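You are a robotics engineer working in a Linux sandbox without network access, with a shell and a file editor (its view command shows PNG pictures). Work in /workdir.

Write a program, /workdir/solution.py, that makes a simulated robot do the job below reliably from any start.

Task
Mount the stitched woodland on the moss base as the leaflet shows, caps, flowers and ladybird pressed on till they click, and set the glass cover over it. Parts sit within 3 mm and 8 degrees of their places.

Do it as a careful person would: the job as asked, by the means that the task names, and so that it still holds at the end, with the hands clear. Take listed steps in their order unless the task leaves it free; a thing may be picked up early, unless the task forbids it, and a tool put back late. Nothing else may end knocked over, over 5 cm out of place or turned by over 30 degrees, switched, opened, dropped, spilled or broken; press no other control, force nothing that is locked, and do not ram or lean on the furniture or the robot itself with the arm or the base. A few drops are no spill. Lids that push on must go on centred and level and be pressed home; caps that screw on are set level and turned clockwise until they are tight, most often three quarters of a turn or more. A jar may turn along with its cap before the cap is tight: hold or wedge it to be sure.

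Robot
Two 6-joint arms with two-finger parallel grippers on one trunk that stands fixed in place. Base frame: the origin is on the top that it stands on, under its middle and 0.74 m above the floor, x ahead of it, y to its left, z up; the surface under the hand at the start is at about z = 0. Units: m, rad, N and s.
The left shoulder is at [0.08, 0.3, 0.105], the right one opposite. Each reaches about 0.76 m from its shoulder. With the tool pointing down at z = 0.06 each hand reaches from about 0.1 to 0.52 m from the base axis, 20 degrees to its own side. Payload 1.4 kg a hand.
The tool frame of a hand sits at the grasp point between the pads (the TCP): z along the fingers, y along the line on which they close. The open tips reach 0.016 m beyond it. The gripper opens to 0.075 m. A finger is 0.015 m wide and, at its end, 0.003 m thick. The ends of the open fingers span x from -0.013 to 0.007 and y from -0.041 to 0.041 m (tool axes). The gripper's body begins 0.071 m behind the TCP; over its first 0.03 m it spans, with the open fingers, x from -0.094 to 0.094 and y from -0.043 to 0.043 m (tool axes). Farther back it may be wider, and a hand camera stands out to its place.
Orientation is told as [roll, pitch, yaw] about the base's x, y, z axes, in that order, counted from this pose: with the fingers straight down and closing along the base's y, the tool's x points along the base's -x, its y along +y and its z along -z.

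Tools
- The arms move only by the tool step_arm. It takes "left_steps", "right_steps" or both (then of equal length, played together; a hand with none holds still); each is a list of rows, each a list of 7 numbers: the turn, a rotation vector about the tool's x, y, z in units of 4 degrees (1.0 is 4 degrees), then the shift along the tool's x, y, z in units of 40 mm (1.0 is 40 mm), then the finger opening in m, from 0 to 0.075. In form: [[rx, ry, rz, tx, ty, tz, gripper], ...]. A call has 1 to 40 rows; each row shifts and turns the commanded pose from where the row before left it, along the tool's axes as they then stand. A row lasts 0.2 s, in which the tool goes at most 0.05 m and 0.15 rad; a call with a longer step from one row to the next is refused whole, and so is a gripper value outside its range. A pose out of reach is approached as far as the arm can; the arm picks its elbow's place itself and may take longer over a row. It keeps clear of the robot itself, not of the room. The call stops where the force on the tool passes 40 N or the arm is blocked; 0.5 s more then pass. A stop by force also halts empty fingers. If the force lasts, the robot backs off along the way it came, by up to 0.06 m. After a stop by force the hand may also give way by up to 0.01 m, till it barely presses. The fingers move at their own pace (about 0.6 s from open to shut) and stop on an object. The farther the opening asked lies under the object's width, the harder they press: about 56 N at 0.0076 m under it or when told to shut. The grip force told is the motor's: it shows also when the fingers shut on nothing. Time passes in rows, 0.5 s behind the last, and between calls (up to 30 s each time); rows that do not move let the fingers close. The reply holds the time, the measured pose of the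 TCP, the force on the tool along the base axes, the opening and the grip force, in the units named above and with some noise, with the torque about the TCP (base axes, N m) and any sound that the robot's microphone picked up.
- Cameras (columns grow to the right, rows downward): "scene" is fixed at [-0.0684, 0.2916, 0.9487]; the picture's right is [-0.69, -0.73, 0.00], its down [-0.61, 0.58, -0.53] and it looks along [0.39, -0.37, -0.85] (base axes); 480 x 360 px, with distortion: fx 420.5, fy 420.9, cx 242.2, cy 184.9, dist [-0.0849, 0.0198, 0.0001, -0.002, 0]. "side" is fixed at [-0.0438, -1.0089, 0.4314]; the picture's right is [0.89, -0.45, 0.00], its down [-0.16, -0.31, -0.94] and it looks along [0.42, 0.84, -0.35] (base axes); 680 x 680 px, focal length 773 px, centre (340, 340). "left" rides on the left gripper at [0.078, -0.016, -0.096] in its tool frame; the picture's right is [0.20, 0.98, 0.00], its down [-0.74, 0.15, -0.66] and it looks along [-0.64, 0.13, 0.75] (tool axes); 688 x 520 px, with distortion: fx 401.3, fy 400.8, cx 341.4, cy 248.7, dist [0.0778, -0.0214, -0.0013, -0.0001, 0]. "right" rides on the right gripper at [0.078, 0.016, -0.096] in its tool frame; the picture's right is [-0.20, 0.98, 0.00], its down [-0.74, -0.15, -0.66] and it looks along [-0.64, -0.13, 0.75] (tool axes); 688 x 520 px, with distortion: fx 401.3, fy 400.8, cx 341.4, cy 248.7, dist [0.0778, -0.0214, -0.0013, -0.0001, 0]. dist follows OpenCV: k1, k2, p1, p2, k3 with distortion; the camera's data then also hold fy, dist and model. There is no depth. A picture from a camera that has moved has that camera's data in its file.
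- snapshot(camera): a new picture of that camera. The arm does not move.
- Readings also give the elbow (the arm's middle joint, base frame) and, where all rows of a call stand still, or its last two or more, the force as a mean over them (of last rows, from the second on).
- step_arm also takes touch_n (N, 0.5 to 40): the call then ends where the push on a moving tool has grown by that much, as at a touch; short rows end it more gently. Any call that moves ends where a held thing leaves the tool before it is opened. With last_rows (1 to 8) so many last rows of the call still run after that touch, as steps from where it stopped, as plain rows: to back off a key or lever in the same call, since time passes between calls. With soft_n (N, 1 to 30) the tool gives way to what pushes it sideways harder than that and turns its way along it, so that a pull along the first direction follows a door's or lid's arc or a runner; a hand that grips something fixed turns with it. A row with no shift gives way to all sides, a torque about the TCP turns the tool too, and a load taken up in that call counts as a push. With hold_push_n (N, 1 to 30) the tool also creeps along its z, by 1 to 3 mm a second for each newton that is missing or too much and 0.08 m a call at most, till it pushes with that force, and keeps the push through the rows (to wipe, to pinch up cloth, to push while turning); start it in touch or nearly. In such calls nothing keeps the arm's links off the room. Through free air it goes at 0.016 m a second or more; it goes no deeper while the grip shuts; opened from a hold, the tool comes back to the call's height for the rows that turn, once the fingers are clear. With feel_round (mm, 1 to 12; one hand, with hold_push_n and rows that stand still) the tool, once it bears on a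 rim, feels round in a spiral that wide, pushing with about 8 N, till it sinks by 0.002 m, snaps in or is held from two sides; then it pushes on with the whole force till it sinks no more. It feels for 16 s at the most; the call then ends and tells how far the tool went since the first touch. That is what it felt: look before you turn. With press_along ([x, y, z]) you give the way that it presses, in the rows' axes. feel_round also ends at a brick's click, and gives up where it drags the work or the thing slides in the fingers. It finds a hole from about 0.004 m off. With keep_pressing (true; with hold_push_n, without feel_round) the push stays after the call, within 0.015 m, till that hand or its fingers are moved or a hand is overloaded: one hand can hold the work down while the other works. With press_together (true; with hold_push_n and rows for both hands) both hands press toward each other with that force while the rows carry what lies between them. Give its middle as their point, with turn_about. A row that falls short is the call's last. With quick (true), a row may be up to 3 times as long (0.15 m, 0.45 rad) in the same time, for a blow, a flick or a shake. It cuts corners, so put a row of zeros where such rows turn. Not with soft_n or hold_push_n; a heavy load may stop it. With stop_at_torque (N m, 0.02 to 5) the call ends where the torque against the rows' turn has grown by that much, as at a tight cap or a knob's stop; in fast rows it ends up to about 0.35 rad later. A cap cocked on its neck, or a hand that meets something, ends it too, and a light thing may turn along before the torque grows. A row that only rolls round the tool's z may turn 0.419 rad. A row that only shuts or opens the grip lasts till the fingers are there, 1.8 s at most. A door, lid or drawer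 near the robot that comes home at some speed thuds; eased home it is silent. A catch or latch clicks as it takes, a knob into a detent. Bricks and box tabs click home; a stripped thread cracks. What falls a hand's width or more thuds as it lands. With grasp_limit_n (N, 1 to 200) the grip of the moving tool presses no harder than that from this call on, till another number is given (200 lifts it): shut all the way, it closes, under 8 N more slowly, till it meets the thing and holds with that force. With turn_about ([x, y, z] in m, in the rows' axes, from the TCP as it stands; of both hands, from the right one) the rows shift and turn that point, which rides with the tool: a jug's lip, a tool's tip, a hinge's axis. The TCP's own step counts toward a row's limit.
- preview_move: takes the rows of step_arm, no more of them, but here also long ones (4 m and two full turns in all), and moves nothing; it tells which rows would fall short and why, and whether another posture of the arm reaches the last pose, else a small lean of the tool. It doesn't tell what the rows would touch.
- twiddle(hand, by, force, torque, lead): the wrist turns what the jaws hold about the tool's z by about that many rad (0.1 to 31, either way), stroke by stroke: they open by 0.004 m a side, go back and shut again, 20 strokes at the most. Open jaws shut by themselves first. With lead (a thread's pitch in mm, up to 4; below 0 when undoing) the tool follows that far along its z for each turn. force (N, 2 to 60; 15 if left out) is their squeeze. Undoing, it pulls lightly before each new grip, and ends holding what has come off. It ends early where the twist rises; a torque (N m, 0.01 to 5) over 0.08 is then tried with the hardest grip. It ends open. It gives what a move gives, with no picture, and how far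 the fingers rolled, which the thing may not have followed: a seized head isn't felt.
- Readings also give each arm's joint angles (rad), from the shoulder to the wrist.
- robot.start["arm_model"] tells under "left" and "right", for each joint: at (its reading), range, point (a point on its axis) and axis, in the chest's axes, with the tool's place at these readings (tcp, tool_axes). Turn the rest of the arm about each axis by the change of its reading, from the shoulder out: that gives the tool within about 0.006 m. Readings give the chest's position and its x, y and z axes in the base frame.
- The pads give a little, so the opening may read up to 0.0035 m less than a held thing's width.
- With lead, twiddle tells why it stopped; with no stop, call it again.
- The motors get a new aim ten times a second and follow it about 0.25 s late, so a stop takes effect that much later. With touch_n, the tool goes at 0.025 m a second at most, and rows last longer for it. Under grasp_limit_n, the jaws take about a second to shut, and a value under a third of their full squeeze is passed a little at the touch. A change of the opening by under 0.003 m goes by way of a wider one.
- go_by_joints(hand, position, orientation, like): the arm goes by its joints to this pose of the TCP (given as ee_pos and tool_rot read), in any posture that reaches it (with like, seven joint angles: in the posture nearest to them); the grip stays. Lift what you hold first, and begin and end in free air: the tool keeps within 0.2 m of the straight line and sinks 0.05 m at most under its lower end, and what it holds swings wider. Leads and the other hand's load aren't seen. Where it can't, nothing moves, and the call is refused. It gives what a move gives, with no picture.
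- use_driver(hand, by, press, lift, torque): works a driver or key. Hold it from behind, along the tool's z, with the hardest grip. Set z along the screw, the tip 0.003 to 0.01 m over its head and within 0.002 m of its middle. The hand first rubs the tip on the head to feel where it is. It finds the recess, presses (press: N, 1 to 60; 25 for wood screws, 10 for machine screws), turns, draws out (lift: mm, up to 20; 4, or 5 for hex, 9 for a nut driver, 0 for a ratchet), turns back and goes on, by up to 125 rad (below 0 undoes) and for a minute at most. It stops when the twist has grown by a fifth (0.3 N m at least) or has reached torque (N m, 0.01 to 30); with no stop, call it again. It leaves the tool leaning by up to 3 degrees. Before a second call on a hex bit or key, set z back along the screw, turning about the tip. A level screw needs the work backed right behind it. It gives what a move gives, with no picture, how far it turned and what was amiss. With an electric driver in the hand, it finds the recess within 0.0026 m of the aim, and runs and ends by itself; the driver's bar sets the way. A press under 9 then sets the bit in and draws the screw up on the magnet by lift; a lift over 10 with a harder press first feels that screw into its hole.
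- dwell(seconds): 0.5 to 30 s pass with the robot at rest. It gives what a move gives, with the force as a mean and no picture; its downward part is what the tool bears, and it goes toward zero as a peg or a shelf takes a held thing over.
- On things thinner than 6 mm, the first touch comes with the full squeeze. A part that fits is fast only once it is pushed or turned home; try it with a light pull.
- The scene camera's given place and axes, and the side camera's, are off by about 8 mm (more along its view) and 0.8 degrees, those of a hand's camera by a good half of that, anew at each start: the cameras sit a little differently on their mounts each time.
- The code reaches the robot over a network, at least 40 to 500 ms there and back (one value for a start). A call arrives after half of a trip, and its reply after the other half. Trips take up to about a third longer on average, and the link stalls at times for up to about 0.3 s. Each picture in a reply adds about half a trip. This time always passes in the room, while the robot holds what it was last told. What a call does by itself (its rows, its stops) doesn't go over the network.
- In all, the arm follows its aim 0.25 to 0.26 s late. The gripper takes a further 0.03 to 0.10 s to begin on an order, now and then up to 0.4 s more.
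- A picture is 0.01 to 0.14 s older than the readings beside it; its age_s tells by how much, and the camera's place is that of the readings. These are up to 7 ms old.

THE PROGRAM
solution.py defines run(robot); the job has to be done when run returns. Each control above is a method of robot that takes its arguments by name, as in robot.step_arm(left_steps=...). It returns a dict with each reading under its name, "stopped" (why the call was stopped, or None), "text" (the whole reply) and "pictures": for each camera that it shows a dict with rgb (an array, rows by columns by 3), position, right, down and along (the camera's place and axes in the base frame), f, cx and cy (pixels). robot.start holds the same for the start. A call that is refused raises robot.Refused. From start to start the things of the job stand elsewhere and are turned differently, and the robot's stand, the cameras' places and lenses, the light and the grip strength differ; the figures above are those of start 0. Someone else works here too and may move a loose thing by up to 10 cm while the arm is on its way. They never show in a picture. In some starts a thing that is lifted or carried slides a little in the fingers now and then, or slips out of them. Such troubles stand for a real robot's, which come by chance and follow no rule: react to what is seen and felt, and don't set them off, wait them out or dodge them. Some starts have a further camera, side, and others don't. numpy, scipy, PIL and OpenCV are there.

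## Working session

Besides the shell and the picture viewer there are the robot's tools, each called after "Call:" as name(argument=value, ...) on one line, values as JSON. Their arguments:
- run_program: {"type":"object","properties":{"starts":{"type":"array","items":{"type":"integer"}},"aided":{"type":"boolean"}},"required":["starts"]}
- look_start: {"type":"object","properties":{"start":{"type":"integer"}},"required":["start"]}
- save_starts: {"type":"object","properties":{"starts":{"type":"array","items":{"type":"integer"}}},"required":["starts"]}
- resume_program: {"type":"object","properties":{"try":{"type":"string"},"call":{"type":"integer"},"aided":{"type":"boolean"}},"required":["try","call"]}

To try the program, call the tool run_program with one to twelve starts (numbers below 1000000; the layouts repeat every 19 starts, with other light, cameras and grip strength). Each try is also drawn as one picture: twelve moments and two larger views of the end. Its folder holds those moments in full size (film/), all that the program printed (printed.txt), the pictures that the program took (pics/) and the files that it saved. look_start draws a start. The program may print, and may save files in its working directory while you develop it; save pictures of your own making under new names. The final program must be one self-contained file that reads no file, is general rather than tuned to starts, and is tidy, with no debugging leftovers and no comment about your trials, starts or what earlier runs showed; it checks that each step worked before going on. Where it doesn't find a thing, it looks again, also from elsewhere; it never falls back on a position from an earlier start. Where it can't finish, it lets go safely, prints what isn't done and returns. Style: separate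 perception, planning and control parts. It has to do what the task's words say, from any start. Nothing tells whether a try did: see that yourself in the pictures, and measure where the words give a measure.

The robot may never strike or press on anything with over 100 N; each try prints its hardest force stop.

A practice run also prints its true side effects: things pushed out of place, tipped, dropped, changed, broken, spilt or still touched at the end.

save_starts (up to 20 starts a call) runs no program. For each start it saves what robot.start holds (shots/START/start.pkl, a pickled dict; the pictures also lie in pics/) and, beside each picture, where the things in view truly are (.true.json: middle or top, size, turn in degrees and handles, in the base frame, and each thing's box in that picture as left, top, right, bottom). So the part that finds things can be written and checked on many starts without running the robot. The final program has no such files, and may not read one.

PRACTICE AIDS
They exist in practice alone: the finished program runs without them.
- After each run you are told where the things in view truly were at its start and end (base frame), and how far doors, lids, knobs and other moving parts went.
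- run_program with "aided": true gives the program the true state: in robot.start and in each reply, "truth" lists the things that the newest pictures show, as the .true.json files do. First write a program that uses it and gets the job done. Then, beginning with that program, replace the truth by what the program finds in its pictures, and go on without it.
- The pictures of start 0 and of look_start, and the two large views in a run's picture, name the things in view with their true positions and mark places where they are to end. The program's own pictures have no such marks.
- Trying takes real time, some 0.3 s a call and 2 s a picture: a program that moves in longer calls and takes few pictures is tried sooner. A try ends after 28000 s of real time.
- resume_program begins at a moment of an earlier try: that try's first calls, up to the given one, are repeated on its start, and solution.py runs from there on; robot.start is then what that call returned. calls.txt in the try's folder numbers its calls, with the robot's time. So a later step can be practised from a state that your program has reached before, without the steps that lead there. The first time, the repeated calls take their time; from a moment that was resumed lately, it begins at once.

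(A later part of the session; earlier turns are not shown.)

```bash
cd /workdir && cat src/45_calibration.py src/50_parts.py
```

```text
# =============================================================================================
# Perception: landmarks, and the calibration of the arms from them
# =============================================================================================

FINGER_TIP = np.array([5.0, 1.7, 13.5]) * MM


def finger_tips(opening):
    """Where the two finger tips that the camera sees are, in the tool's frame."""
    return (FINGER_TIP + Y * opening / 2) * np.array([[1, 1, 1], [1, -1, 1]])


def find_finger_tips(view):
    """Pixels of the tips of the dark fingers, which point up in the picture."""
    grey = view.rgb.mean(-1).astype(np.float32)
    tips = view.project(finger_tips(view.opening), CAMERA_MOUNT[SIDES[view.hand]])
    for tip in tips:
        for size, darkness in ((120, 0.3), (30, 0.5)):
            patch = cv2.resize(cv2.getRectSubPix(grey, (size, size), tuple(tip)), None,
                               fx=4, fy=4, interpolation=cv2.INTER_CUBIC)
            dark, light = np.percentile(patch, 3), np.median(patch[:2 * size])
            mask = patch <= dark + darkness * (light - dark)
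            _, labels, stats, _ = cv2.connectedComponentsWithStats(mask.astype(np.uint8))
            rows, columns = np.nonzero(labels == 1 + np.argmax(stats[1:, cv2.CC_STAT_AREA]))
            tip += (np.array([columns[:1600].mean(), rows[:1600].mean()]) + 0.5) / 4 - size / 2
    return tips


def nudged(pose, change):
    """The pose after a small shift (mm) and turn (degrees) along its own axes."""
    step = turn(change[3:] * DEG)
    step[:3, 3] = change[:3] * MM
    return pose @ step


def resect(view, points, pixels, doubt):
    """The camera pose near the view's own from which the points appear at the pixels."""
    def residuals(change):
        miss = view.project(points, nudged(view.pose, change)) - pixels
        return np.r_[soften(miss.ravel() / 0.2, doubt), change / doubt * [1, 1, 1, 4, 4, 4]]

    return nudged(view.pose, least_squares(residuals, np.zeros(6), rounds=20))


@lru_cache
def rim_template(slot):
    """The light rim of a round socket or of a slot, as seen from above."""
    x, y, _ = np.moveaxis(square_grid(12, 0.25), -1, 0)
    away = np.hypot(x, y) - 5.5
    if slot:
        away = np.minimum(np.hypot(np.maximum(abs(x) - 8.3, 0), abs(y) - 4.4),
                          np.hypot(x + 8.3, np.maximum(abs(y) - 4.4, 0)))
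    return np.exp(-away ** 2).astype(np.float32)


def match_socket_pattern(spots):
    """Turn and shift, as complex numbers, that lay the sockets on the spots, or None."""
    spots, sockets = spots[:, 0] + 1j * spots[:, 1], SOCKETS[:, 0] + 1j * SOCKETS[:, 1]
    i, j = np.nonzero(~np.eye(len(spots), dtype=bool))
    a, b = np.triu_indices(len(sockets), 1)
    gain = (spots[i] - spots[j])[:, None] / (sockets[a] - sockets[b])
    offset = spots[i, None] - gain * sockets[a]
    likely = abs(np.log(abs(gain))) < 0.2
    if not likely.any():
        return None
    gain, offset = gain[likely], offset[likely]
    miss = abs((gain[:, None] * sockets + offset[:, None])[..., None] - spots).min(-1)
    score = np.maximum(1 - (miss / (6 * MM)) ** 2, 0).sum(-1)
    best = np.argmax(score)
    return (gain[best], offset[best]) if score[best] > 5.3 else None


def find_sockets(view, near):
    """Finds the empty base: its rough pose, and which sockets show at which pixels; or None."""
    grid = square_grid(0.15, MM) + [near[0], near[1], BASE_HEIGHT]
    green = sample(view.rgb[..., 1], view.project(grid))
    dark = green < 0.5 * np.percentile(green[110:190, 110:190], 70)
    _, _, stats, middles = cv2.connectedComponentsWithStats(dark.astype(np.uint8), connectivity=4)
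    holes = (stats[:, cv2.CC_STAT_AREA] > 30) & (stats[:, 2:4].max(1) < 22)
    match = match_socket_pattern(middles[holes][:30] * MM + grid[0, 0, :2])
    if match is None:
        return None
    gain, offset = match
    base = shift([offset.real, offset.imag, BASE_HEIGHT]) @ turn_z(np.angle(gain))
    pixels = view.project(apply(base, SOCKETS * abs(gain)))
    seen = np.ones(len(SOCKETS), bool)
    pale = view.rgb[..., 0].astype(np.float32) + view.rgb[..., 2]
    for search in (5 * MM, 3 * MM, 2 * MM):
        pose = resect(view, apply(base, SOCKETS[seen]), pixels[seen], 15.0)
        for k, socket in enumerate(SOCKETS):
            window = view.project(apply(base, socket + square_grid(12 * MM + search, MM / 4)), pose)
            patch = sample(pale, window)
            score, move = best_match(np.maximum(patch - np.median(patch), 0),
                                     rim_template(k >= FIRST_SLOT))
            seen[k] = score > 0.7 and view.contains(window).all()
            pixels[k] = view.project(apply(base, socket + np.r_[move, 0] * MM / 4), pose)
    return (base, np.flatnonzero(seen), pixels[seen]) if seen.sum() >= 5 else None


def find_features(view):
    """Distinct spots of a picture outside the fingers: their bearings and descriptions."""
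    grey = cv2.cvtColor(view.rgb, cv2.COLOR_RGB2GRAY)
    free = cv2.erode(np.uint8(view.labels != ROBOT), np.ones((9, 9))).repeat(2, 0).repeat(2, 1)
    spots, descriptions = cv2.SIFT_create(500, contrastThreshold=0.03).detectAndCompute(grey, free)
    if not spots:
        return np.zeros((0, 3)), np.zeros((0, 128), np.float32)
    return view.bearings(np.array([spot.pt for spot in spots]) - 0.25), unit(np.sqrt(descriptions))


def ray_gaps(eyes_a, rays_a, eyes_b, rays_b):
    """For pairs of rays: the angle by which they miss each other, and where they come closest."""
    across = np.cross(rays_a, rays_b)
    sine = np.maximum(norm(across, axis=-1), 1e-6)
    between = eyes_b - eyes_a
    along_a = np.sum(np.cross(between, rays_b) * across, -1) / sine ** 2
    along_b = np.sum(np.cross(between, rays_a) * across, -1) / sine ** 2
    gap = np.sum(between * across, -1) / sine
    return gap / np.maximum(np.hypot(along_a, along_b), 0.1), eyes_a + rays_a * along_a[:, None]


def match_features(views):
    """Rows of (view a, bearing in a, view b, bearing in b) for spots that two views share."""
    features = [find_features(view) for view in views]
    rows = [np.zeros((0, 8))]
    for a, b in itertools.combinations(range(len(views)), 2):
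        (bearings_a, words_a), (bearings_b, words_b) = features[a], features[b]
        if min(len(words_a), len(words_b)) < 2:
            continue
        unlike = 1 - words_a @ words_b.T
        first, second = np.partition(unlike, 1, axis=1)[:, :2].T
        in_a, in_b = bearings_a, bearings_b[unlike.argmin(1)]
        rays_a, rays_b = in_a @ views[a].pose[:3, :3].T, in_b @ views[b].pose[:3, :3].T
        gap, point = ray_gaps(views[a].eye, rays_a, views[b].eye, rays_b)
        good = np.flatnonzero((first < 0.6 * second) & (first < 0.08) & (abs(gap) < 0.025)
                              & (abs(point[:, 2] - 0.1) < 0.14)
                              & (angle_between(rays_a, rays_b) > 0.1))
        if len(good) >= 3:
            good = good[::1 + len(good) // 12]
            rows.append(np.c_[np.full(len(good), a), in_a[good], np.full(len(good), b), in_b[good]])
    return np.concatenate(rows)


class Calibration:
    """Estimates the errors of both arms and the pose of the base from what the cameras saw."""

    def __init__(self):
        self.arms = {hand: Kinematics(side) for hand, side in SIDES.items()}
        self.base = None
        self.views, self.tips, self.sockets = [], [], []
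        self.matches = np.zeros((0, 8))

    def add(self, view, near):
        """Takes in a view, and the sockets in it of the base, which is near the point."""
        self.views.append(view)
        found = find_sockets(view, near) if view.contains(view.project(near)) else None
        if found:
            self.base = found[0]
            self.sockets.append((view, *found[1:]))

    def sightings(self, hand):
        return sum(view.hand == hand for view, _, _ in self.sockets)

    def finish(self, tip_views):
        """Fits the errors to the sockets and finger tips, and then to all spots that views share."""
        self.tips = [(view, find_finger_tips(view)) for view in tip_views]
        self.solve(50)
        self.solve(1.5)
        self.matches = match_features(self.views)
        self.solve(4)
        self.solve(1.2)

    def camera_pose(self, view):
        return self.arms[view.hand].tool(view.q) @ self.arms[view.hand].mount

    def solve(self, tolerance):
        """Refits; misses over the tolerance (pixels) count less."""
        hands = np.array([view.hand for view in self.views])
        q = np.array([view.q for view in self.views])
        torques = gravity_torques(q)
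        a, b = self.matches[:, 0].astype(int), self.matches[:, 4].astype(int)
        base_before = self.base

        def unpack(x):
            arms = {hand: Kinematics(SIDES[hand], errors)
                    for hand, errors in zip(SIDES, np.split(x[3:], 2))}
            return arms, base_before @ shift([x[0] / 100, x[1] / 100, 0]) @ turn_z(x[2] / 20)

        def misses(x):
            arms, base = unpack(x)
            poses = np.zeros((len(q), 4, 4))
            for hand, arm in arms.items():
                own = hands == hand
                poses[own] = arm.tool(q[own], torques[own]) @ arm.mount
            sockets = [view.project(apply(base, SOCKETS[seen]), poses[self.views.index(view)])
                       - pixels for view, seen, pixels in self.sockets]
            tips = [view.project(finger_tips(view.opening), arms[view.hand].mount) - pixels
                    for view, pixels in self.tips]
            gaps, _ = ray_gaps(
                poses[a, :3, 3], np.einsum("nij,nj->ni", poses[a, :3, :3], self.matches[:, 1:4]),
                poses[b, :3, 3], np.einsum("nij,nj->ni", poses[b, :3, :3], self.matches[:, 5:]))
            return np.concatenate(sockets).ravel(), np.ravel(tips), gaps * self.views[0].focal[0]

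        def residuals(x):
            sockets, tips, gaps = misses(x)
            return np.r_[soften(np.r_[sockets, gaps], tolerance), 4 * soften(tips, tolerance), x]

        x = least_squares(residuals, np.r_[0, 0, 0, self.arms["left"].errors,
                                           self.arms["right"].errors], rounds=12)
        self.arms, self.base = unpack(x)
        for view in self.views:
            view.pose = self.camera_pose(view)


# =============================================================================================
# Perception: the poses of the parts
# =============================================================================================

# How well a pose is known beforehand: shifts (mm) and turns (degrees) about x, y and z.
ON_GROUND = np.array([30, 30, 3, 8, 8, 60])
NEARLY_KNOWN = np.array([2.5, 2.5, 1.5, 1.5, 1.5, 3])
IN_HAND = np.array([2, 0.7, 2, 2, 5, 2])
SEATED = np.array([0.4, 0.4, 0.2, 0.5, 0.5, 0.5])
RING_HEIGHT, RING_THICKNESS = 1.5 * MM, 5.5 * MM


def ring_outline(view, pose):
    """The two edges of the cover's brass ring, in the form of outline()."""
    spokes = turn_z(np.arange(60) * np.pi / 30)[:, :3, 0]
    ring = spokes * COVER_RADIUS + Z * RING_HEIGHT
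    across = unit(np.cross(np.cross(Z, spokes), ring - apply(inverse(pose), view.eye)))
    points = np.vstack([ring + side * across * RING_THICKNESS / 2 for side in (1, -1)])
    pixels = view.project(apply(pose, points))
    return (points, pixels, unit(pixels - np.roll(pixels, len(ring), 0)),
            np.full(len(points), MATERIAL["brass"]))


def outline(view, shape, pose):
    """Points on the visible edges of a shape's pieces, their pixels, normals and materials."""
    eye_height = apply(inverse(pose), view.eye)[2]
    pieces = []
    for material, corners in shape.pieces:
        pixels = view.project(apply(pose, corners))
        if material == OTHER or not view.contains(pixels, -400).all():
            continue
        hull = cv2.convexHull(pixels.astype(np.float32), returnPoints=False)[:, 0]
        sides = pixels[np.roll(hull, -1)] - pixels[hull]
        normals = unit(sides[:, ::-1] * [1, -1])
        run = np.r_[0, np.cumsum(norm(sides, axis=1))]
        places = np.interp(np.arange(1, run[-1], 2 + run[-1] / 80), run, np.arange(len(run)))
        side, along = places.astype(int), places[:, None] % 1
        points = corners[hull[side]] * (1 - along) + corners[np.roll(hull, -1)[side]] * along
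        depth = max(corners[:, 2].min() - eye_height, eye_height - corners[:, 2].max())
        pieces.append((material, depth, points, normals[side],
                       normals, np.sum(normals * pixels[hull], 1)))
    edges = [ring_outline(view, pose) if shape.kind == "cover" else
             (np.zeros((0, 3)), np.zeros((0, 2)), np.zeros((0, 2)), np.zeros(0, int))]
    for material, depth, points, normals, own, _ in pieces:
        pixels = view.project(apply(pose, points))
        shown = np.ones(len(points), bool)
        for other, other_depth, _, _, walls, offsets in pieces:
            if walls is not own and (other == material or other_depth < depth):
                shown &= ((pixels + normals) @ walls.T - offsets).max(1) > 0.5
                shown &= (pixels @ walls.T - offsets).max(1) > (0 if other == material else 1.5)
        edges.append((points[shown], pixels[shown], normals[shown], np.full(shown.sum(), material)))
    return [np.concatenate(column) for column in zip(*edges)]


def find_edges(view, shape, pose, reach):
    """How far out the picture has its edge at each point of the outline; NaN for no edge.

    Points at which something else may hide the shape are left out.
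    """
    points, pixels, normals, materials = outline(view, shape, pose)
    steps = np.linspace(-reach, reach, 17)
    share = view.share(materials[:, None], pixels[:, None] + normals[:, None] * steps[:, None])
    inner, outer = share[:, :-1], share[:, 1:]
    places = steps[:-1] + (inner - 0.5) / np.maximum(inner - outer, 1e-3) * reach / 8
    places = np.where((inner >= 0.5) & (outer < 0.5), places, np.inf)
    misses = np.take_along_axis(places, abs(places).argmin(1)[:, None], 1)[:, 0]
    found = np.isfinite(misses)
    beyond = view.material_at(pixels + normals * np.where(found, misses + 2.5, -1)[:, None])
    free = (beyond < ROBOT) | np.isin(beyond, materials)
    return points[free], normals[free], np.where(found, misses, np.nan)[free]


def fit_pose(shape, views, guess, doubt, axes=np.eye(3), reaches=(8, 4, 2, 2)):
    """The pose near the guess at which the shape's outline lies on the edges in the views.

    doubt is the spread of the guess along the axes, and reaches are how far (mm) edges are
    sought in each round.  Each view may be a little off as a whole, and its edges a little wide.
    """
    pose = guess
    for reach in reaches:
        middle = apply(pose, shape.middle)
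        so_far = np.r_[(middle - apply(guess, shape.middle)) @ axes / MM,
                       turn_vector(pose @ inverse(guess)) @ axes / DEG, np.zeros(3 * len(views))]
        stiffness = np.r_[doubt, np.ravel([(view.doubt, view.doubt, 0.25) for view in views])] ** -2.0
        slopes, misses, scales = [], [], []
        for k, view in enumerate(views):
            pixels = max(reach * MM * view.focal[0] / norm(middle - view.eye), 3)
            points, normals, miss = find_edges(view, shape, pose, pixels)
            found = ~np.isnan(miss)
            points, normals = apply(pose, points[found]), normals[found]
            moved = view.project(points[:, None] + np.eye(4, 3) * MM)
            gradient = np.einsum("nij,nj->ni", moved[:, :3] - moved[:, 3:], normals)
            slope = np.zeros((len(points), len(stiffness)))
            slope[:, :3] = gradient @ axes
            slope[:, 3:6] = np.cross(points - middle, gradient) @ axes * DEG / MM
            slope[:, 6 + 3 * k:9 + 3 * k] = np.c_[normals, np.ones(len(points))]
            slopes.append(slope)
            misses.append(miss[found])
            scales.append(np.full(len(points), pixels / 7))
        slope, miss, scale = map(np.concatenate, (slopes, misses, scales))
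        move = np.zeros(len(stiffness))
        for leniency in (3, 1.5, 1, 1):
            weighted = slope.T / (1 + ((miss - slope @ move) / (leniency * scale)) ** 2)
            move = np.linalg.solve(weighted @ slope + np.diag(stiffness),
                                   weighted @ miss - stiffness * so_far)
        pose = shift(axes @ move[:3] * MM) @ about(middle, turn(axes @ move[3:6] * DEG)) @ pose
    return pose


def agreement(shape, views, pose):
    """The share of the shape's outline that lies on edges in the views, from 0 to 1."""
    misses = np.concatenate([[], *(find_edges(view, shape, pose, 4)[2] for view in views)])
    return np.nansum(1 - (misses / 4) ** 2) / (len(misses) + 5)


def fit_held(shape, views, tool, hold):
    """The pose of a held shape, which may have swung round between the pads, and its agreement."""
    fits = []
    for swing in DEG * np.array([0, -20, 20, -45, 45]):
        guess = tool @ about(0.011 * Z, turn_y(swing)) @ hold
        pose = fit_pose(shape, views, guess, IN_HAND, tool[:3, :3], (6, 3, 1.5, 1.5))
        fits.append((pose, agreement(shape, views, pose) - 0.08 * bool(swing)))
        if fits[-1][1] > 0.55:
            break
    return max(fits, key=lambda fit: fit[1])


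def clearest_views(views, shape, pose, count):
    """The views that show a place best, from directions that differ."""
    probes = apply(pose, shape.balls[:, :3])
    if shape.kind == "cover":
        probes = apply(pose, shape.corners[:24])
    lines = np.array([view.eye for view in views]) - probes.mean(0)
    worth = np.array([np.mean(view.material_at(view.project(probes)) != ROBOT) ** 2
                      for view in views]) / norm(lines, axis=1)
    chosen = []
    while len(chosen) < count and worth.max() > 0.05:
        best = worth.argmax()
        chosen.append(views[best])
        worth *= np.minimum(0.4 + angle_between(lines, lines[best]), 1)
        worth[best] = 0
    return chosen


def guess_poses(scene, shape, views, count):
    """Rough resting poses of a shape that put its pieces on patches of their materials."""
    material = [m for m, _ in shape.pieces if MATERIALS[m] not in ("wood", "brass")][-1]
    corners = np.vstack([corners for m, corners in shape.pieces if m == material])
    guesses = []
    for k, rest in enumerate(shape.rests):
        turned = turn_z(np.arange(1 if k == 0 and shape.is_round else 24) * np.pi / 12) @ rest
        centres = apply(turned, corners.mean(0))
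        for level in (0, HOLDER_HEIGHT, BASE_HEIGHT):
            sunk = k == 0 and level > 0 and shape.has_peg
            height = level - sunk * PEG_LENGTH + centres[0, 2]
            spots = np.vstack([view.on_level(view.blobs[material], height) for view in views])
            _, first = np.unique(np.rint(spots / (4 * MM)), axis=0, return_index=True)
            spots = spots[first][norm(spots[first], axis=1) < 0.85]
            spots = spots[scene.ground_distance(spots * [1, 1, 0] + Z * level) < 0.02]
            guesses.append((shift(spots[:, None] - centres) @ turned).reshape(-1, 4, 4))
    guesses = np.concatenate(guesses)
    probes = [(m, c.mean(0) + 0.33 * np.ptp(c, axis=0) * way)
              for m, c in shape.pieces for way in (X, -X, Z, -Z)]
    materials, points = (np.array(column) for column in zip(*probes))
    points = apply(guesses, points)
    own = np.isin(np.arange(len(MATERIALS)), materials)
    hits, looks = np.zeros(len(guesses)), np.full(len(guesses), len(probes) / 2)
    for view in views:
        near = view.contains(view.project(points[:, 0]), -60)
        seen = view.material_at(view.project(points[near]))
        hits[near] += own[seen].sum(1) + (seen == materials).sum(1)
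        looks[near] += (own[seen] | (seen < ROBOT)).sum(1)
    score, best = hits / looks, []
    while len(best) < count and len(score) and score.max() > 0.6:
        k = score.argmax()
        best.append(guesses[k])
        score[norm(points - points[k], axis=-1)[:, 2::4].max(1) < 0.3 * shape.height] = 0
    if shape.kind == "snail":
        best += [pose @ shift(-5 * MM * X) @ turn_z(np.pi) for pose in best[:2]]
    return best


def guess_cover(views):
    """The place on the table at which most brass lies on a circle of the cover's size."""
    pitch = 4 * MM
    votes = np.zeros((300, 600), np.float32)
    corner = np.array([-0.2, -1.2, 0])
    for view in views:
        pixels = 2 * np.argwhere(view.labels == MATERIAL["brass"])[:, ::-1] + 0.5
        cells = np.rint((view.on_level(pixels, RING_HEIGHT) - corner) / pitch)[:, :2]
        cells = cells[np.all((cells >= 0) & (cells < votes.shape), 1)].astype(int)
        votes[cells[:, 0], cells[:, 1]] += 1
    ring = np.exp(-((norm(square_grid(0.11, pitch), axis=-1) - COVER_RADIUS) / pitch) ** 2)
    score = cv2.filter2D(np.sqrt(votes), -1, ring, borderType=cv2.BORDER_CONSTANT)
    return shift(corner + pitch * np.r_[np.unravel_index(score.argmax(), score.shape), 0])


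def find_parts(scene, parts, views):
    """Gives those of the parts a pose that the views show resting somewhere.

    Returns the places where the others may be.
    """
    candidates = []
    for part in parts:
        shape = part.shape
        cover = shape.kind == "cover"
        for guess in [guess_cover(views)] if cover else guess_poses(scene, shape, views, 6):
            some = clearest_views(views, shape, guess, 6)
            if some:
                pose = fit_pose(shape, some, guess, ON_GROUND)
                unlikely = 0.05 * (pose[2, 2] < 0.8 and not shape.has_peg) + 0.25 / len(some) ** 2
                candidates.append((agreement(shape, some, pose) - unlikely, part, pose))
    candidates.sort(key=lambda candidate: -candidate[0])
    hints = {}
    for score, part, pose in candidates:
        if part.pose is None and score > 0.2 and not scene.is_taken(part.shape, pose):
            if score > 0.45:
                part.pose = pose
            else:
                hints.setdefault(part, apply(pose, part.shape.middle))
    return list(hints.values())


def is_well_seen(part, views):
    """Whether the views that agree on the part are near enough and far enough apart to fix it."""
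    lines = [view.eye - part.middle for view in clearest_views(views, part.shape, part.pose, 6)
             if agreement(part.shape, [view], part.pose) > 0.3]
    knowledge = sum(((np.eye(3) - np.outer(unit(line), unit(line))) / (line @ line) for line in lines),
                    np.zeros((3, 3)))
    return np.linalg.eigvalsh(knowledge)[0] > 2
```

```bash
cd /workdir && cat src/52_surroundings.py src/60_paths.py
```

```text
# =============================================================================================
# Perception: the base, the holder and what else stands about
# =============================================================================================

FARTHEST = 0.72                      # the arms stay within this distance ahead


def material_votes(views, points, material):
    """For each point, in how many views it lies on the material, and in how many on other ground."""
    hits, misses = np.zeros((2,) + points.shape[:-1], np.float32)
    for view in views:
        seen = view.material_at(view.project(points))
        hits += seen == material
        misses += (seen < ROBOT) & (seen != material)
    return hits, misses


def guess_place(views, material, height, radius):
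    """The rough middle of the large thing that is of the material; None if it does not show."""
    pitch = 8 * MM
    grid = square_grid(0.9, pitch)[:, 100:200] + Z * height
    hits, misses = material_votes(views, grid, material)
    disc = (norm(square_grid(radius, pitch), axis=-1) <= radius).astype(np.float32)
    score = cv2.filter2D((hits - misses) / (hits + misses + 0.5), -1, disc / disc.sum())
    return grid.reshape(-1, 3)[score.argmax()] if score.max() > 0.25 else None


def find_holder(views):
    """The pose of the board in which the tall parts stand; None if there is none."""
    near = guess_place(views, HOLDER, HOLDER_HEIGHT, 0.13)
    if near is None:
        return None
    grid = square_grid(0.22, 2 * MM) + near
    inside = np.ones(grid.shape[:2], bool)
    for points in (grid, grid * [1, 1, 0]):
        hits, misses = material_votes(views, points, HOLDER)
        inside &= hits > 4 * misses
    inside = cv2.morphologyEx(inside.astype(np.uint8), cv2.MORPH_OPEN, np.ones((5, 5)))
    _, labels, stats, _ = cv2.connectedComponentsWithStats(inside)
    if len(stats) < 2:
        return None
    points = grid[labels == 1 + stats[1:, cv2.CC_STAT_AREA].argmax()][:, :2]
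    middle, size, angle = cv2.minAreaRect((points / MM).astype(np.float32))
    return shift(np.r_[middle, 0] * MM) @ turn_z((angle + 90 * (size[0] > size[1])) * DEG)


def table_cells():
    indices = np.moveaxis(np.indices(CLUTTER_CELLS[:2] + (1,))[..., 0], 0, -1)
    return CLUTTER_CORNER + CLUTTER_PITCH * indices


def unknown_clutter():
    """Heights that nothing on the table is expected to pass."""
    return np.interp(table_cells()[..., 0], [0.6, FARTHEST - 0.01, FARTHEST], [0.19, 0.27, 0.45])


def map_clutter(views):
    """Heights up to which each cell of the table may be taken by things that are not of the kit.

    A point is free if the cameras have seen the table or the kit through it.
    """
    cells = table_cells()
    heights = np.zeros(CLUTTER_CELLS[:2])
    x, y = cells[..., 0], cells[..., 1]
    taken = (x > 0.04) & ((x > 0.115) | (abs(y) > 0.42))
    levels = np.r_[0.01:0.06:0.01, 0.06:0.31:0.02]
    for level, above in zip(levels, levels[1:]):
        points = cells[taken] + Z * level
        through, blocked = np.zeros((2, len(points)))
        for view in views:
            seen = view.material_at(view.project(points))
            downward = view.eye[2] - level > 0.25 * norm(points - view.eye, axis=1)
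            through += (seen != OTHER) & (seen != ROBOT) & downward
            blocked += seen == OTHER
        taken[taken] = through < 1 + (blocked > 3)
        heights[taken] = above
    return np.where(x > FARTHEST, 0.45, np.minimum(heights, leaflet_slope(heights > 0)))


def leaflet_slope(taken):
    """Limits to the heights of cells: what covers much of the table is a leaflet, and leans back."""
    large = cv2.morphologyEx(taken.astype(np.uint8), cv2.MORPH_OPEN, np.ones((13, 1))) > 0
    large &= np.arange(len(taken))[:, None] * CLUTTER_PITCH + CLUTTER_CORNER[0] > 0.42
    return np.where(large, 0.01 + 1.5 * CLUTTER_PITCH * np.cumsum(large, 0), np.inf)


MOSS_PITCH = 0.5 * MM


def moss_picture(view, pose, base, half):
    """The moss as seen from straight above, and where it is in plain view."""
    pixels = view.project(apply(base, square_grid(half, MOSS_PITCH)), pose)
    grey = np.log(sample(view.rgb[..., 1], pixels).astype(np.float32) + 16)
    return grey - cv2.blur(grey, (15, 15)), view.material_at(pixels) == BASE


def learn_moss(calibration):
    """A picture of the empty moss in the base's frame, from the steepest views of it."""
    base, pictures = calibration.base, []
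    for view, seen, pixels in sorted(calibration.sockets,
                                     key=lambda s: -unit(s[0].eye - base[:3, 3])[2])[:12]:
        pose = resect(view, apply(base, SOCKETS[seen]), pixels, 1.0)
        pictures.append(moss_picture(view, pose, base, MOSS_RADIUS))
    grey, shown = (np.array(column, np.float32) for column in zip(*pictures))
    return (grey * shown).sum(0) / np.maximum(shown.sum(0), 1)


def match_moss(view, base, moss):
    """The camera's pose according to the moss's pattern, given the base's; None without a match."""
    pose, half = view.pose, 16
    for search in (10, 3):
        grey, shown = moss_picture(view, pose, base, MOSS_RADIUS + search * MOSS_PITCH)
        points, moves = [], []
        for i, j in itertools.product(range(half + 2, len(moss) - half, 24), repeat=2):
            point = np.array([j - len(moss) // 2, i - len(moss) // 2, 0]) * MOSS_PITCH
            window = np.s_[i - half:i + half + 2 * search + 1, j - half:j + half + 2 * search + 1]
            if norm(point) < MOSS_RADIUS - 0.011 and shown[window].mean() > 0.95:
                score, move = best_match(grey[window],
                                         moss[i - half:i + half + 1, j - half:j + half + 1])
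                if score > 0.55:
                    points.append(point)
                    moves.append(np.r_[move, 0] * MOSS_PITCH)
        if len(points) < 10:
            return None
        pixels = view.project(apply(base, np.add(points, moves)), pose)
        points = apply(base, np.array(points))
        pose = resect(view, points, pixels, 2.0)
    return pose if np.sum(norm(view.project(points, pose) - pixels, axis=1) < 1) >= 10 else None


def refind_base(view, near, moss):
    """The rough pose of a base whose middle is near the point, at any heading; None if unseen."""
    grey, shown = moss_picture(view, view.pose, shift(near), MOSS_RADIUS + 0.025)
    grey = cv2.pyrDown(grey * cv2.erode(shown.astype(np.float32), np.ones((15, 15))))
    disc = norm(square_grid(MOSS_RADIUS, MOSS_PITCH), axis=-1) < MOSS_RADIUS - 5 * MM
    template, matches = cv2.pyrDown(moss * disc), []
    for angle in np.arange(0, 360, 1.5):
        rotation = cv2.getRotationMatrix2D((len(template) // 2,) * 2, -angle, 1)
        score, move = best_match(grey, cv2.warpAffine(template, rotation, template.shape))
        matches.append((score, shift(near + np.r_[move, 0] * 2 * MOSS_PITCH) @ turn_z(angle * DEG)))
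    score, pose = max(matches, key=lambda match: match[0])
    return pose if score > 0.2 else None


# =============================================================================================
# Planning: free space, paths and points of view
# =============================================================================================

JOINT_MARGIN = 0.05
TRAVEL_GAP = 0.02
JOINT_LEVERS = np.array([0.45, 0.45, 0.35, 0.26, 0.2, 0.14])


class Trouble(Exception):
    """A step could not be planned, or did not turn out as planned."""


class NoWay(Trouble):
    """There is no free path."""


class Lost(Trouble):
    """A part is not where it was believed to be."""


class BaseMoved(Trouble):
    """The base is not where it was believed to be."""


class Space:
    """The room that one hand, in the given state, has among everything else."""

    def __init__(self, scene, hand, ignore=(), other="as it stands"):
        self.scene, self.hand = scene, hand
        self.groups = [placed(part.pose, part.shape.balls) for part in scene.resting()
                       if part not in ignore]
        other = scene.other(hand) if other == "as it stands" else other
        if other is not None:
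            balls = other.balls(other.q)
            links = sum(map(len, LINK_BALLS))
            self.groups += [balls[:-links], balls[-links:] + [0, 0, 0, 0.01]]
        self.bounds = []
        for group in self.groups:
            middle = (group[:, :3].min(0) + group[:, :3].max(0)) / 2
            self.bounds.append((middle, np.max(norm(group[:, :3] - middle, axis=1) + group[:, 3])))

    def gaps(self, balls, ground_slack=0.0):
        """For each ball, its gap to the nearest obstacle; exact up to a few centimetres."""
        flat = balls.reshape(-1, 4)
        gaps = np.minimum(self.scene.ground_distance(flat[:, :3]) + ground_slack,
                          self.scene.fixed_distance(flat[:, :3])) - flat[:, 3]
        centres, reach = flat[:, :3].copy(), flat[:, 3] + 1.5 * TRAVEL_GAP
        squares = np.sum(centres ** 2, 1)
        for group, (middle, radius) in zip(self.groups, self.bounds):
            near = np.flatnonzero(squares - centres @ (2 * middle) + middle @ middle
                                  < (radius + reach) ** 2)
            for some in np.array_split(near, 1 + len(near) // 4000):
                gaps[some] = np.minimum(gaps[some], ball_gaps(flat[some], group))
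        return gaps.reshape(balls.shape[:-1])

    def margins(self, postures):
        """For each row of joint angles, the arm's least gap to anything and its least height."""
        result = np.full((len(postures), 2), -1.0)
        valid = np.flatnonzero(joint_room(postures) > 0)
        for some in np.array_split(valid, 1 + len(valid) // 300):
            if len(some):
                balls = self.hand.balls(postures[some])
                gaps = np.minimum(self.gaps(balls).min(-1), self_gap(self.hand.side, postures[some]))
                result[some] = np.c_[gaps, (balls[..., 2] - balls[..., 3]).min(-1)]
        return result

    def clearance(self, postures):
        return self.margins(postures)[:, 0]

    def postures(self, tools):
        """Joint angles for the tool poses, NaN where they come too near the joints' ends."""
        q = self.hand.kinematics.motors(tools)
        return np.where((joint_room(q) > JOINT_MARGIN)[..., None], q, np.nan)


def plan_path(space, goal, rng):
    """Corners of a path in joint space from where the hand is to the goal (a lazy roadmap).

    Away from its ends, the path keeps a gap to everything and runs above all loose parts.
    """
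    ends = np.array([space.hand.q, goal])
    ends[0] = np.clip(ends[0], JOINT_LOW + 0.002, JOINT_HIGH - 0.002)
    end_margins = space.margins(ends) - 2 * MM

    def passable(a, b, strictness):
        way = np.linspace(a, b, 3 + int(abs(b - a) @ JOINT_LEVERS / 0.02))
        from_ends = norm((way[:, None] - ends) * JOINT_LEVERS, axis=-1)[..., None]
        needed = np.minimum(np.array([TRAVEL_GAP, 0.11]) * (0.4 + 0.6 * strictness),
                            (end_margins + from_ends * [0.2, 0.25] * strictness).min(1))
        return all(np.all(space.margins(way[k::3]) >= needed[k::3]) for k in (1, 2, 0))

    if passable(*ends, 1.0):
        return [goal]
    for count, spread, strictness in ((40, 0.3, 1.0), (100, 0.5, 0.5), (200, 0.6, 0.1)):
        tools = space.hand.kinematics.tool(ends)
        backed = [shift(Z * up) @ tools @ shift(-Z * back)
                  for up, back in ((0.04, 0), (0.1, 0), (0, 0.03), (0, 0.06), (0, 0.1))]
        raised = [ends - [0, lift, bend, 0, 0, 0]
                  for lift, bend in ((0.15, 0), (0.35, 0), (0, 0.4), (0.3, 0.4))]
        between = ends[0] + (ends[1] - ends[0]) * np.clip(rng.uniform(-0.3, 1.3, (count, 1)), 0, 1)
        scattered = between + rng.normal([0, -0.7, -0.5, 0, 0, 0], 1, (count, 6)) * spread
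        nodes = np.vstack([space.postures(np.concatenate(backed)), *raised, scattered])
        nodes = nodes[joint_room(nodes) > JOINT_MARGIN]
        free = space.clearance(nodes) > min(TRAVEL_GAP, end_margins[:, 0].min() + 5 * MM)
        nodes = np.vstack([ends, nodes[free]])
        lengths = norm((nodes[:, None] - nodes) * JOINT_LEVERS, axis=-1) + 0.05
        checked = set()
        for _ in range(2 * count):
            before = dijkstra(lengths, indices=0, return_predecessors=True)[1]
            if before[1] < 0:
                break
            route = [1]
            while route[0] != 0:
                route.insert(0, before[route[0]])
            for edge in zip(route, route[1:]):
                if edge not in checked and not passable(*nodes[list(edge)], strictness):
                    lengths[edge] = lengths[edge[::-1]] = np.inf
                    break
                checked.add(edge)
            else:
                return list(nodes[route[1:]])
    raise NoWay(f"no free way for the {space.hand.name} hand")


def hidden_share(eyes, targets, balls):
    """For each eye, the share of the target points that the balls hide from it."""
    hidden = np.zeros((len(targets), len(eyes)), bool)
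    for row, target in zip(hidden, targets):
        lines, offsets = eyes - target, balls[:, :3] - target
        along = np.clip(unit(lines) @ offsets.T, 0, norm(lines, axis=1)[:, None])
        squares = np.sum(offsets ** 2, 1) - 2 * along * (unit(lines) @ offsets.T) + along ** 2
        row[:] = np.any(squares < (balls[:, 3] + 1.5 * MM) ** 2, 1)
    return hidden.mean(0)


def next_place(scene, views, hints, tried, near):
    """Where to look next for a part: at a hint, or else where the table has been seen least."""
    def tries(points):
        return np.exp(-(cdist(points, np.reshape(tried, (-1, 3))) / 0.06) ** 2).sum(1)

    if hints and tries(np.array(hints)).min() < 1.5:
        return hints[tries(np.array(hints)).argmin()]
    cells = table_cells()[::2, ::2].reshape(-1, 3)
    cells = cells[(cells[:, 0] > 0) & (norm(abs(cells) - 0.3 * Y, axis=1) < 0.75)]
    cells = cells[map_clutter(views)[tuple(np.rint((cells - CLUTTER_CORNER) / CLUTTER_PITCH)[:, :2].T.astype(int))] < 0.1] if near is None else cells
    seen = sum(view.material_at(view.project(cells)) != ROBOT for view in views) + 2 * tries(cells)
    near, spread = (scene.base[:3, 3], 0.4) if near is None else (near, 0.12)
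    return cells[np.argmin(seen + norm(cells - near, axis=1) / spread)]


def plan_looks(space, targets, liking, rng, distances, ignore=(), count=8000):
    """Postures from which the camera sees the target points, best first.

    liking rates the vectors from the targets to the camera; higher is better.  The parts to
    ignore are those that are looked at.
    """
    hand, middle = space.hand, np.mean(targets, 0)
    around = (turn_z(rng.uniform(-np.pi, np.pi, count))
              @ turn_y(np.pi / 2 + np.arcsin(rng.uniform(0.05, 1, count)))
              @ shift(-Z * rng.uniform(*distances, (count, 1)))
              @ turn_z(rng.uniform(-np.pi, np.pi, count)))
    # The camera aims past the targets, which then show above the finger tips.
    cameras = shift(middle) @ around @ turn_x(-rng.uniform(0.15, 0.35, count))
    postures = space.postures(cameras @ inverse(hand.kinematics.mount))
    valid = ~np.isnan(postures[:, 0])
    eyes, postures = cameras[valid, :3, 3], postures[valid]
    score = liking(eyes - middle) - 0.3 * norm((postures - hand.q) * JOINT_LEVERS, axis=1)
    other = space.scene.other(hand)
    screens = Space(space.scene, hand, ignore, replace(other, load=None)).groups
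    score -= 3 * hidden_share(eyes, targets, np.vstack(screens))
    for some in np.array_split(np.argsort(-score), 1 + len(score) // 40):
        yield from postures[some][space.clearance(postures[some]) > TRAVEL_GAP]
```

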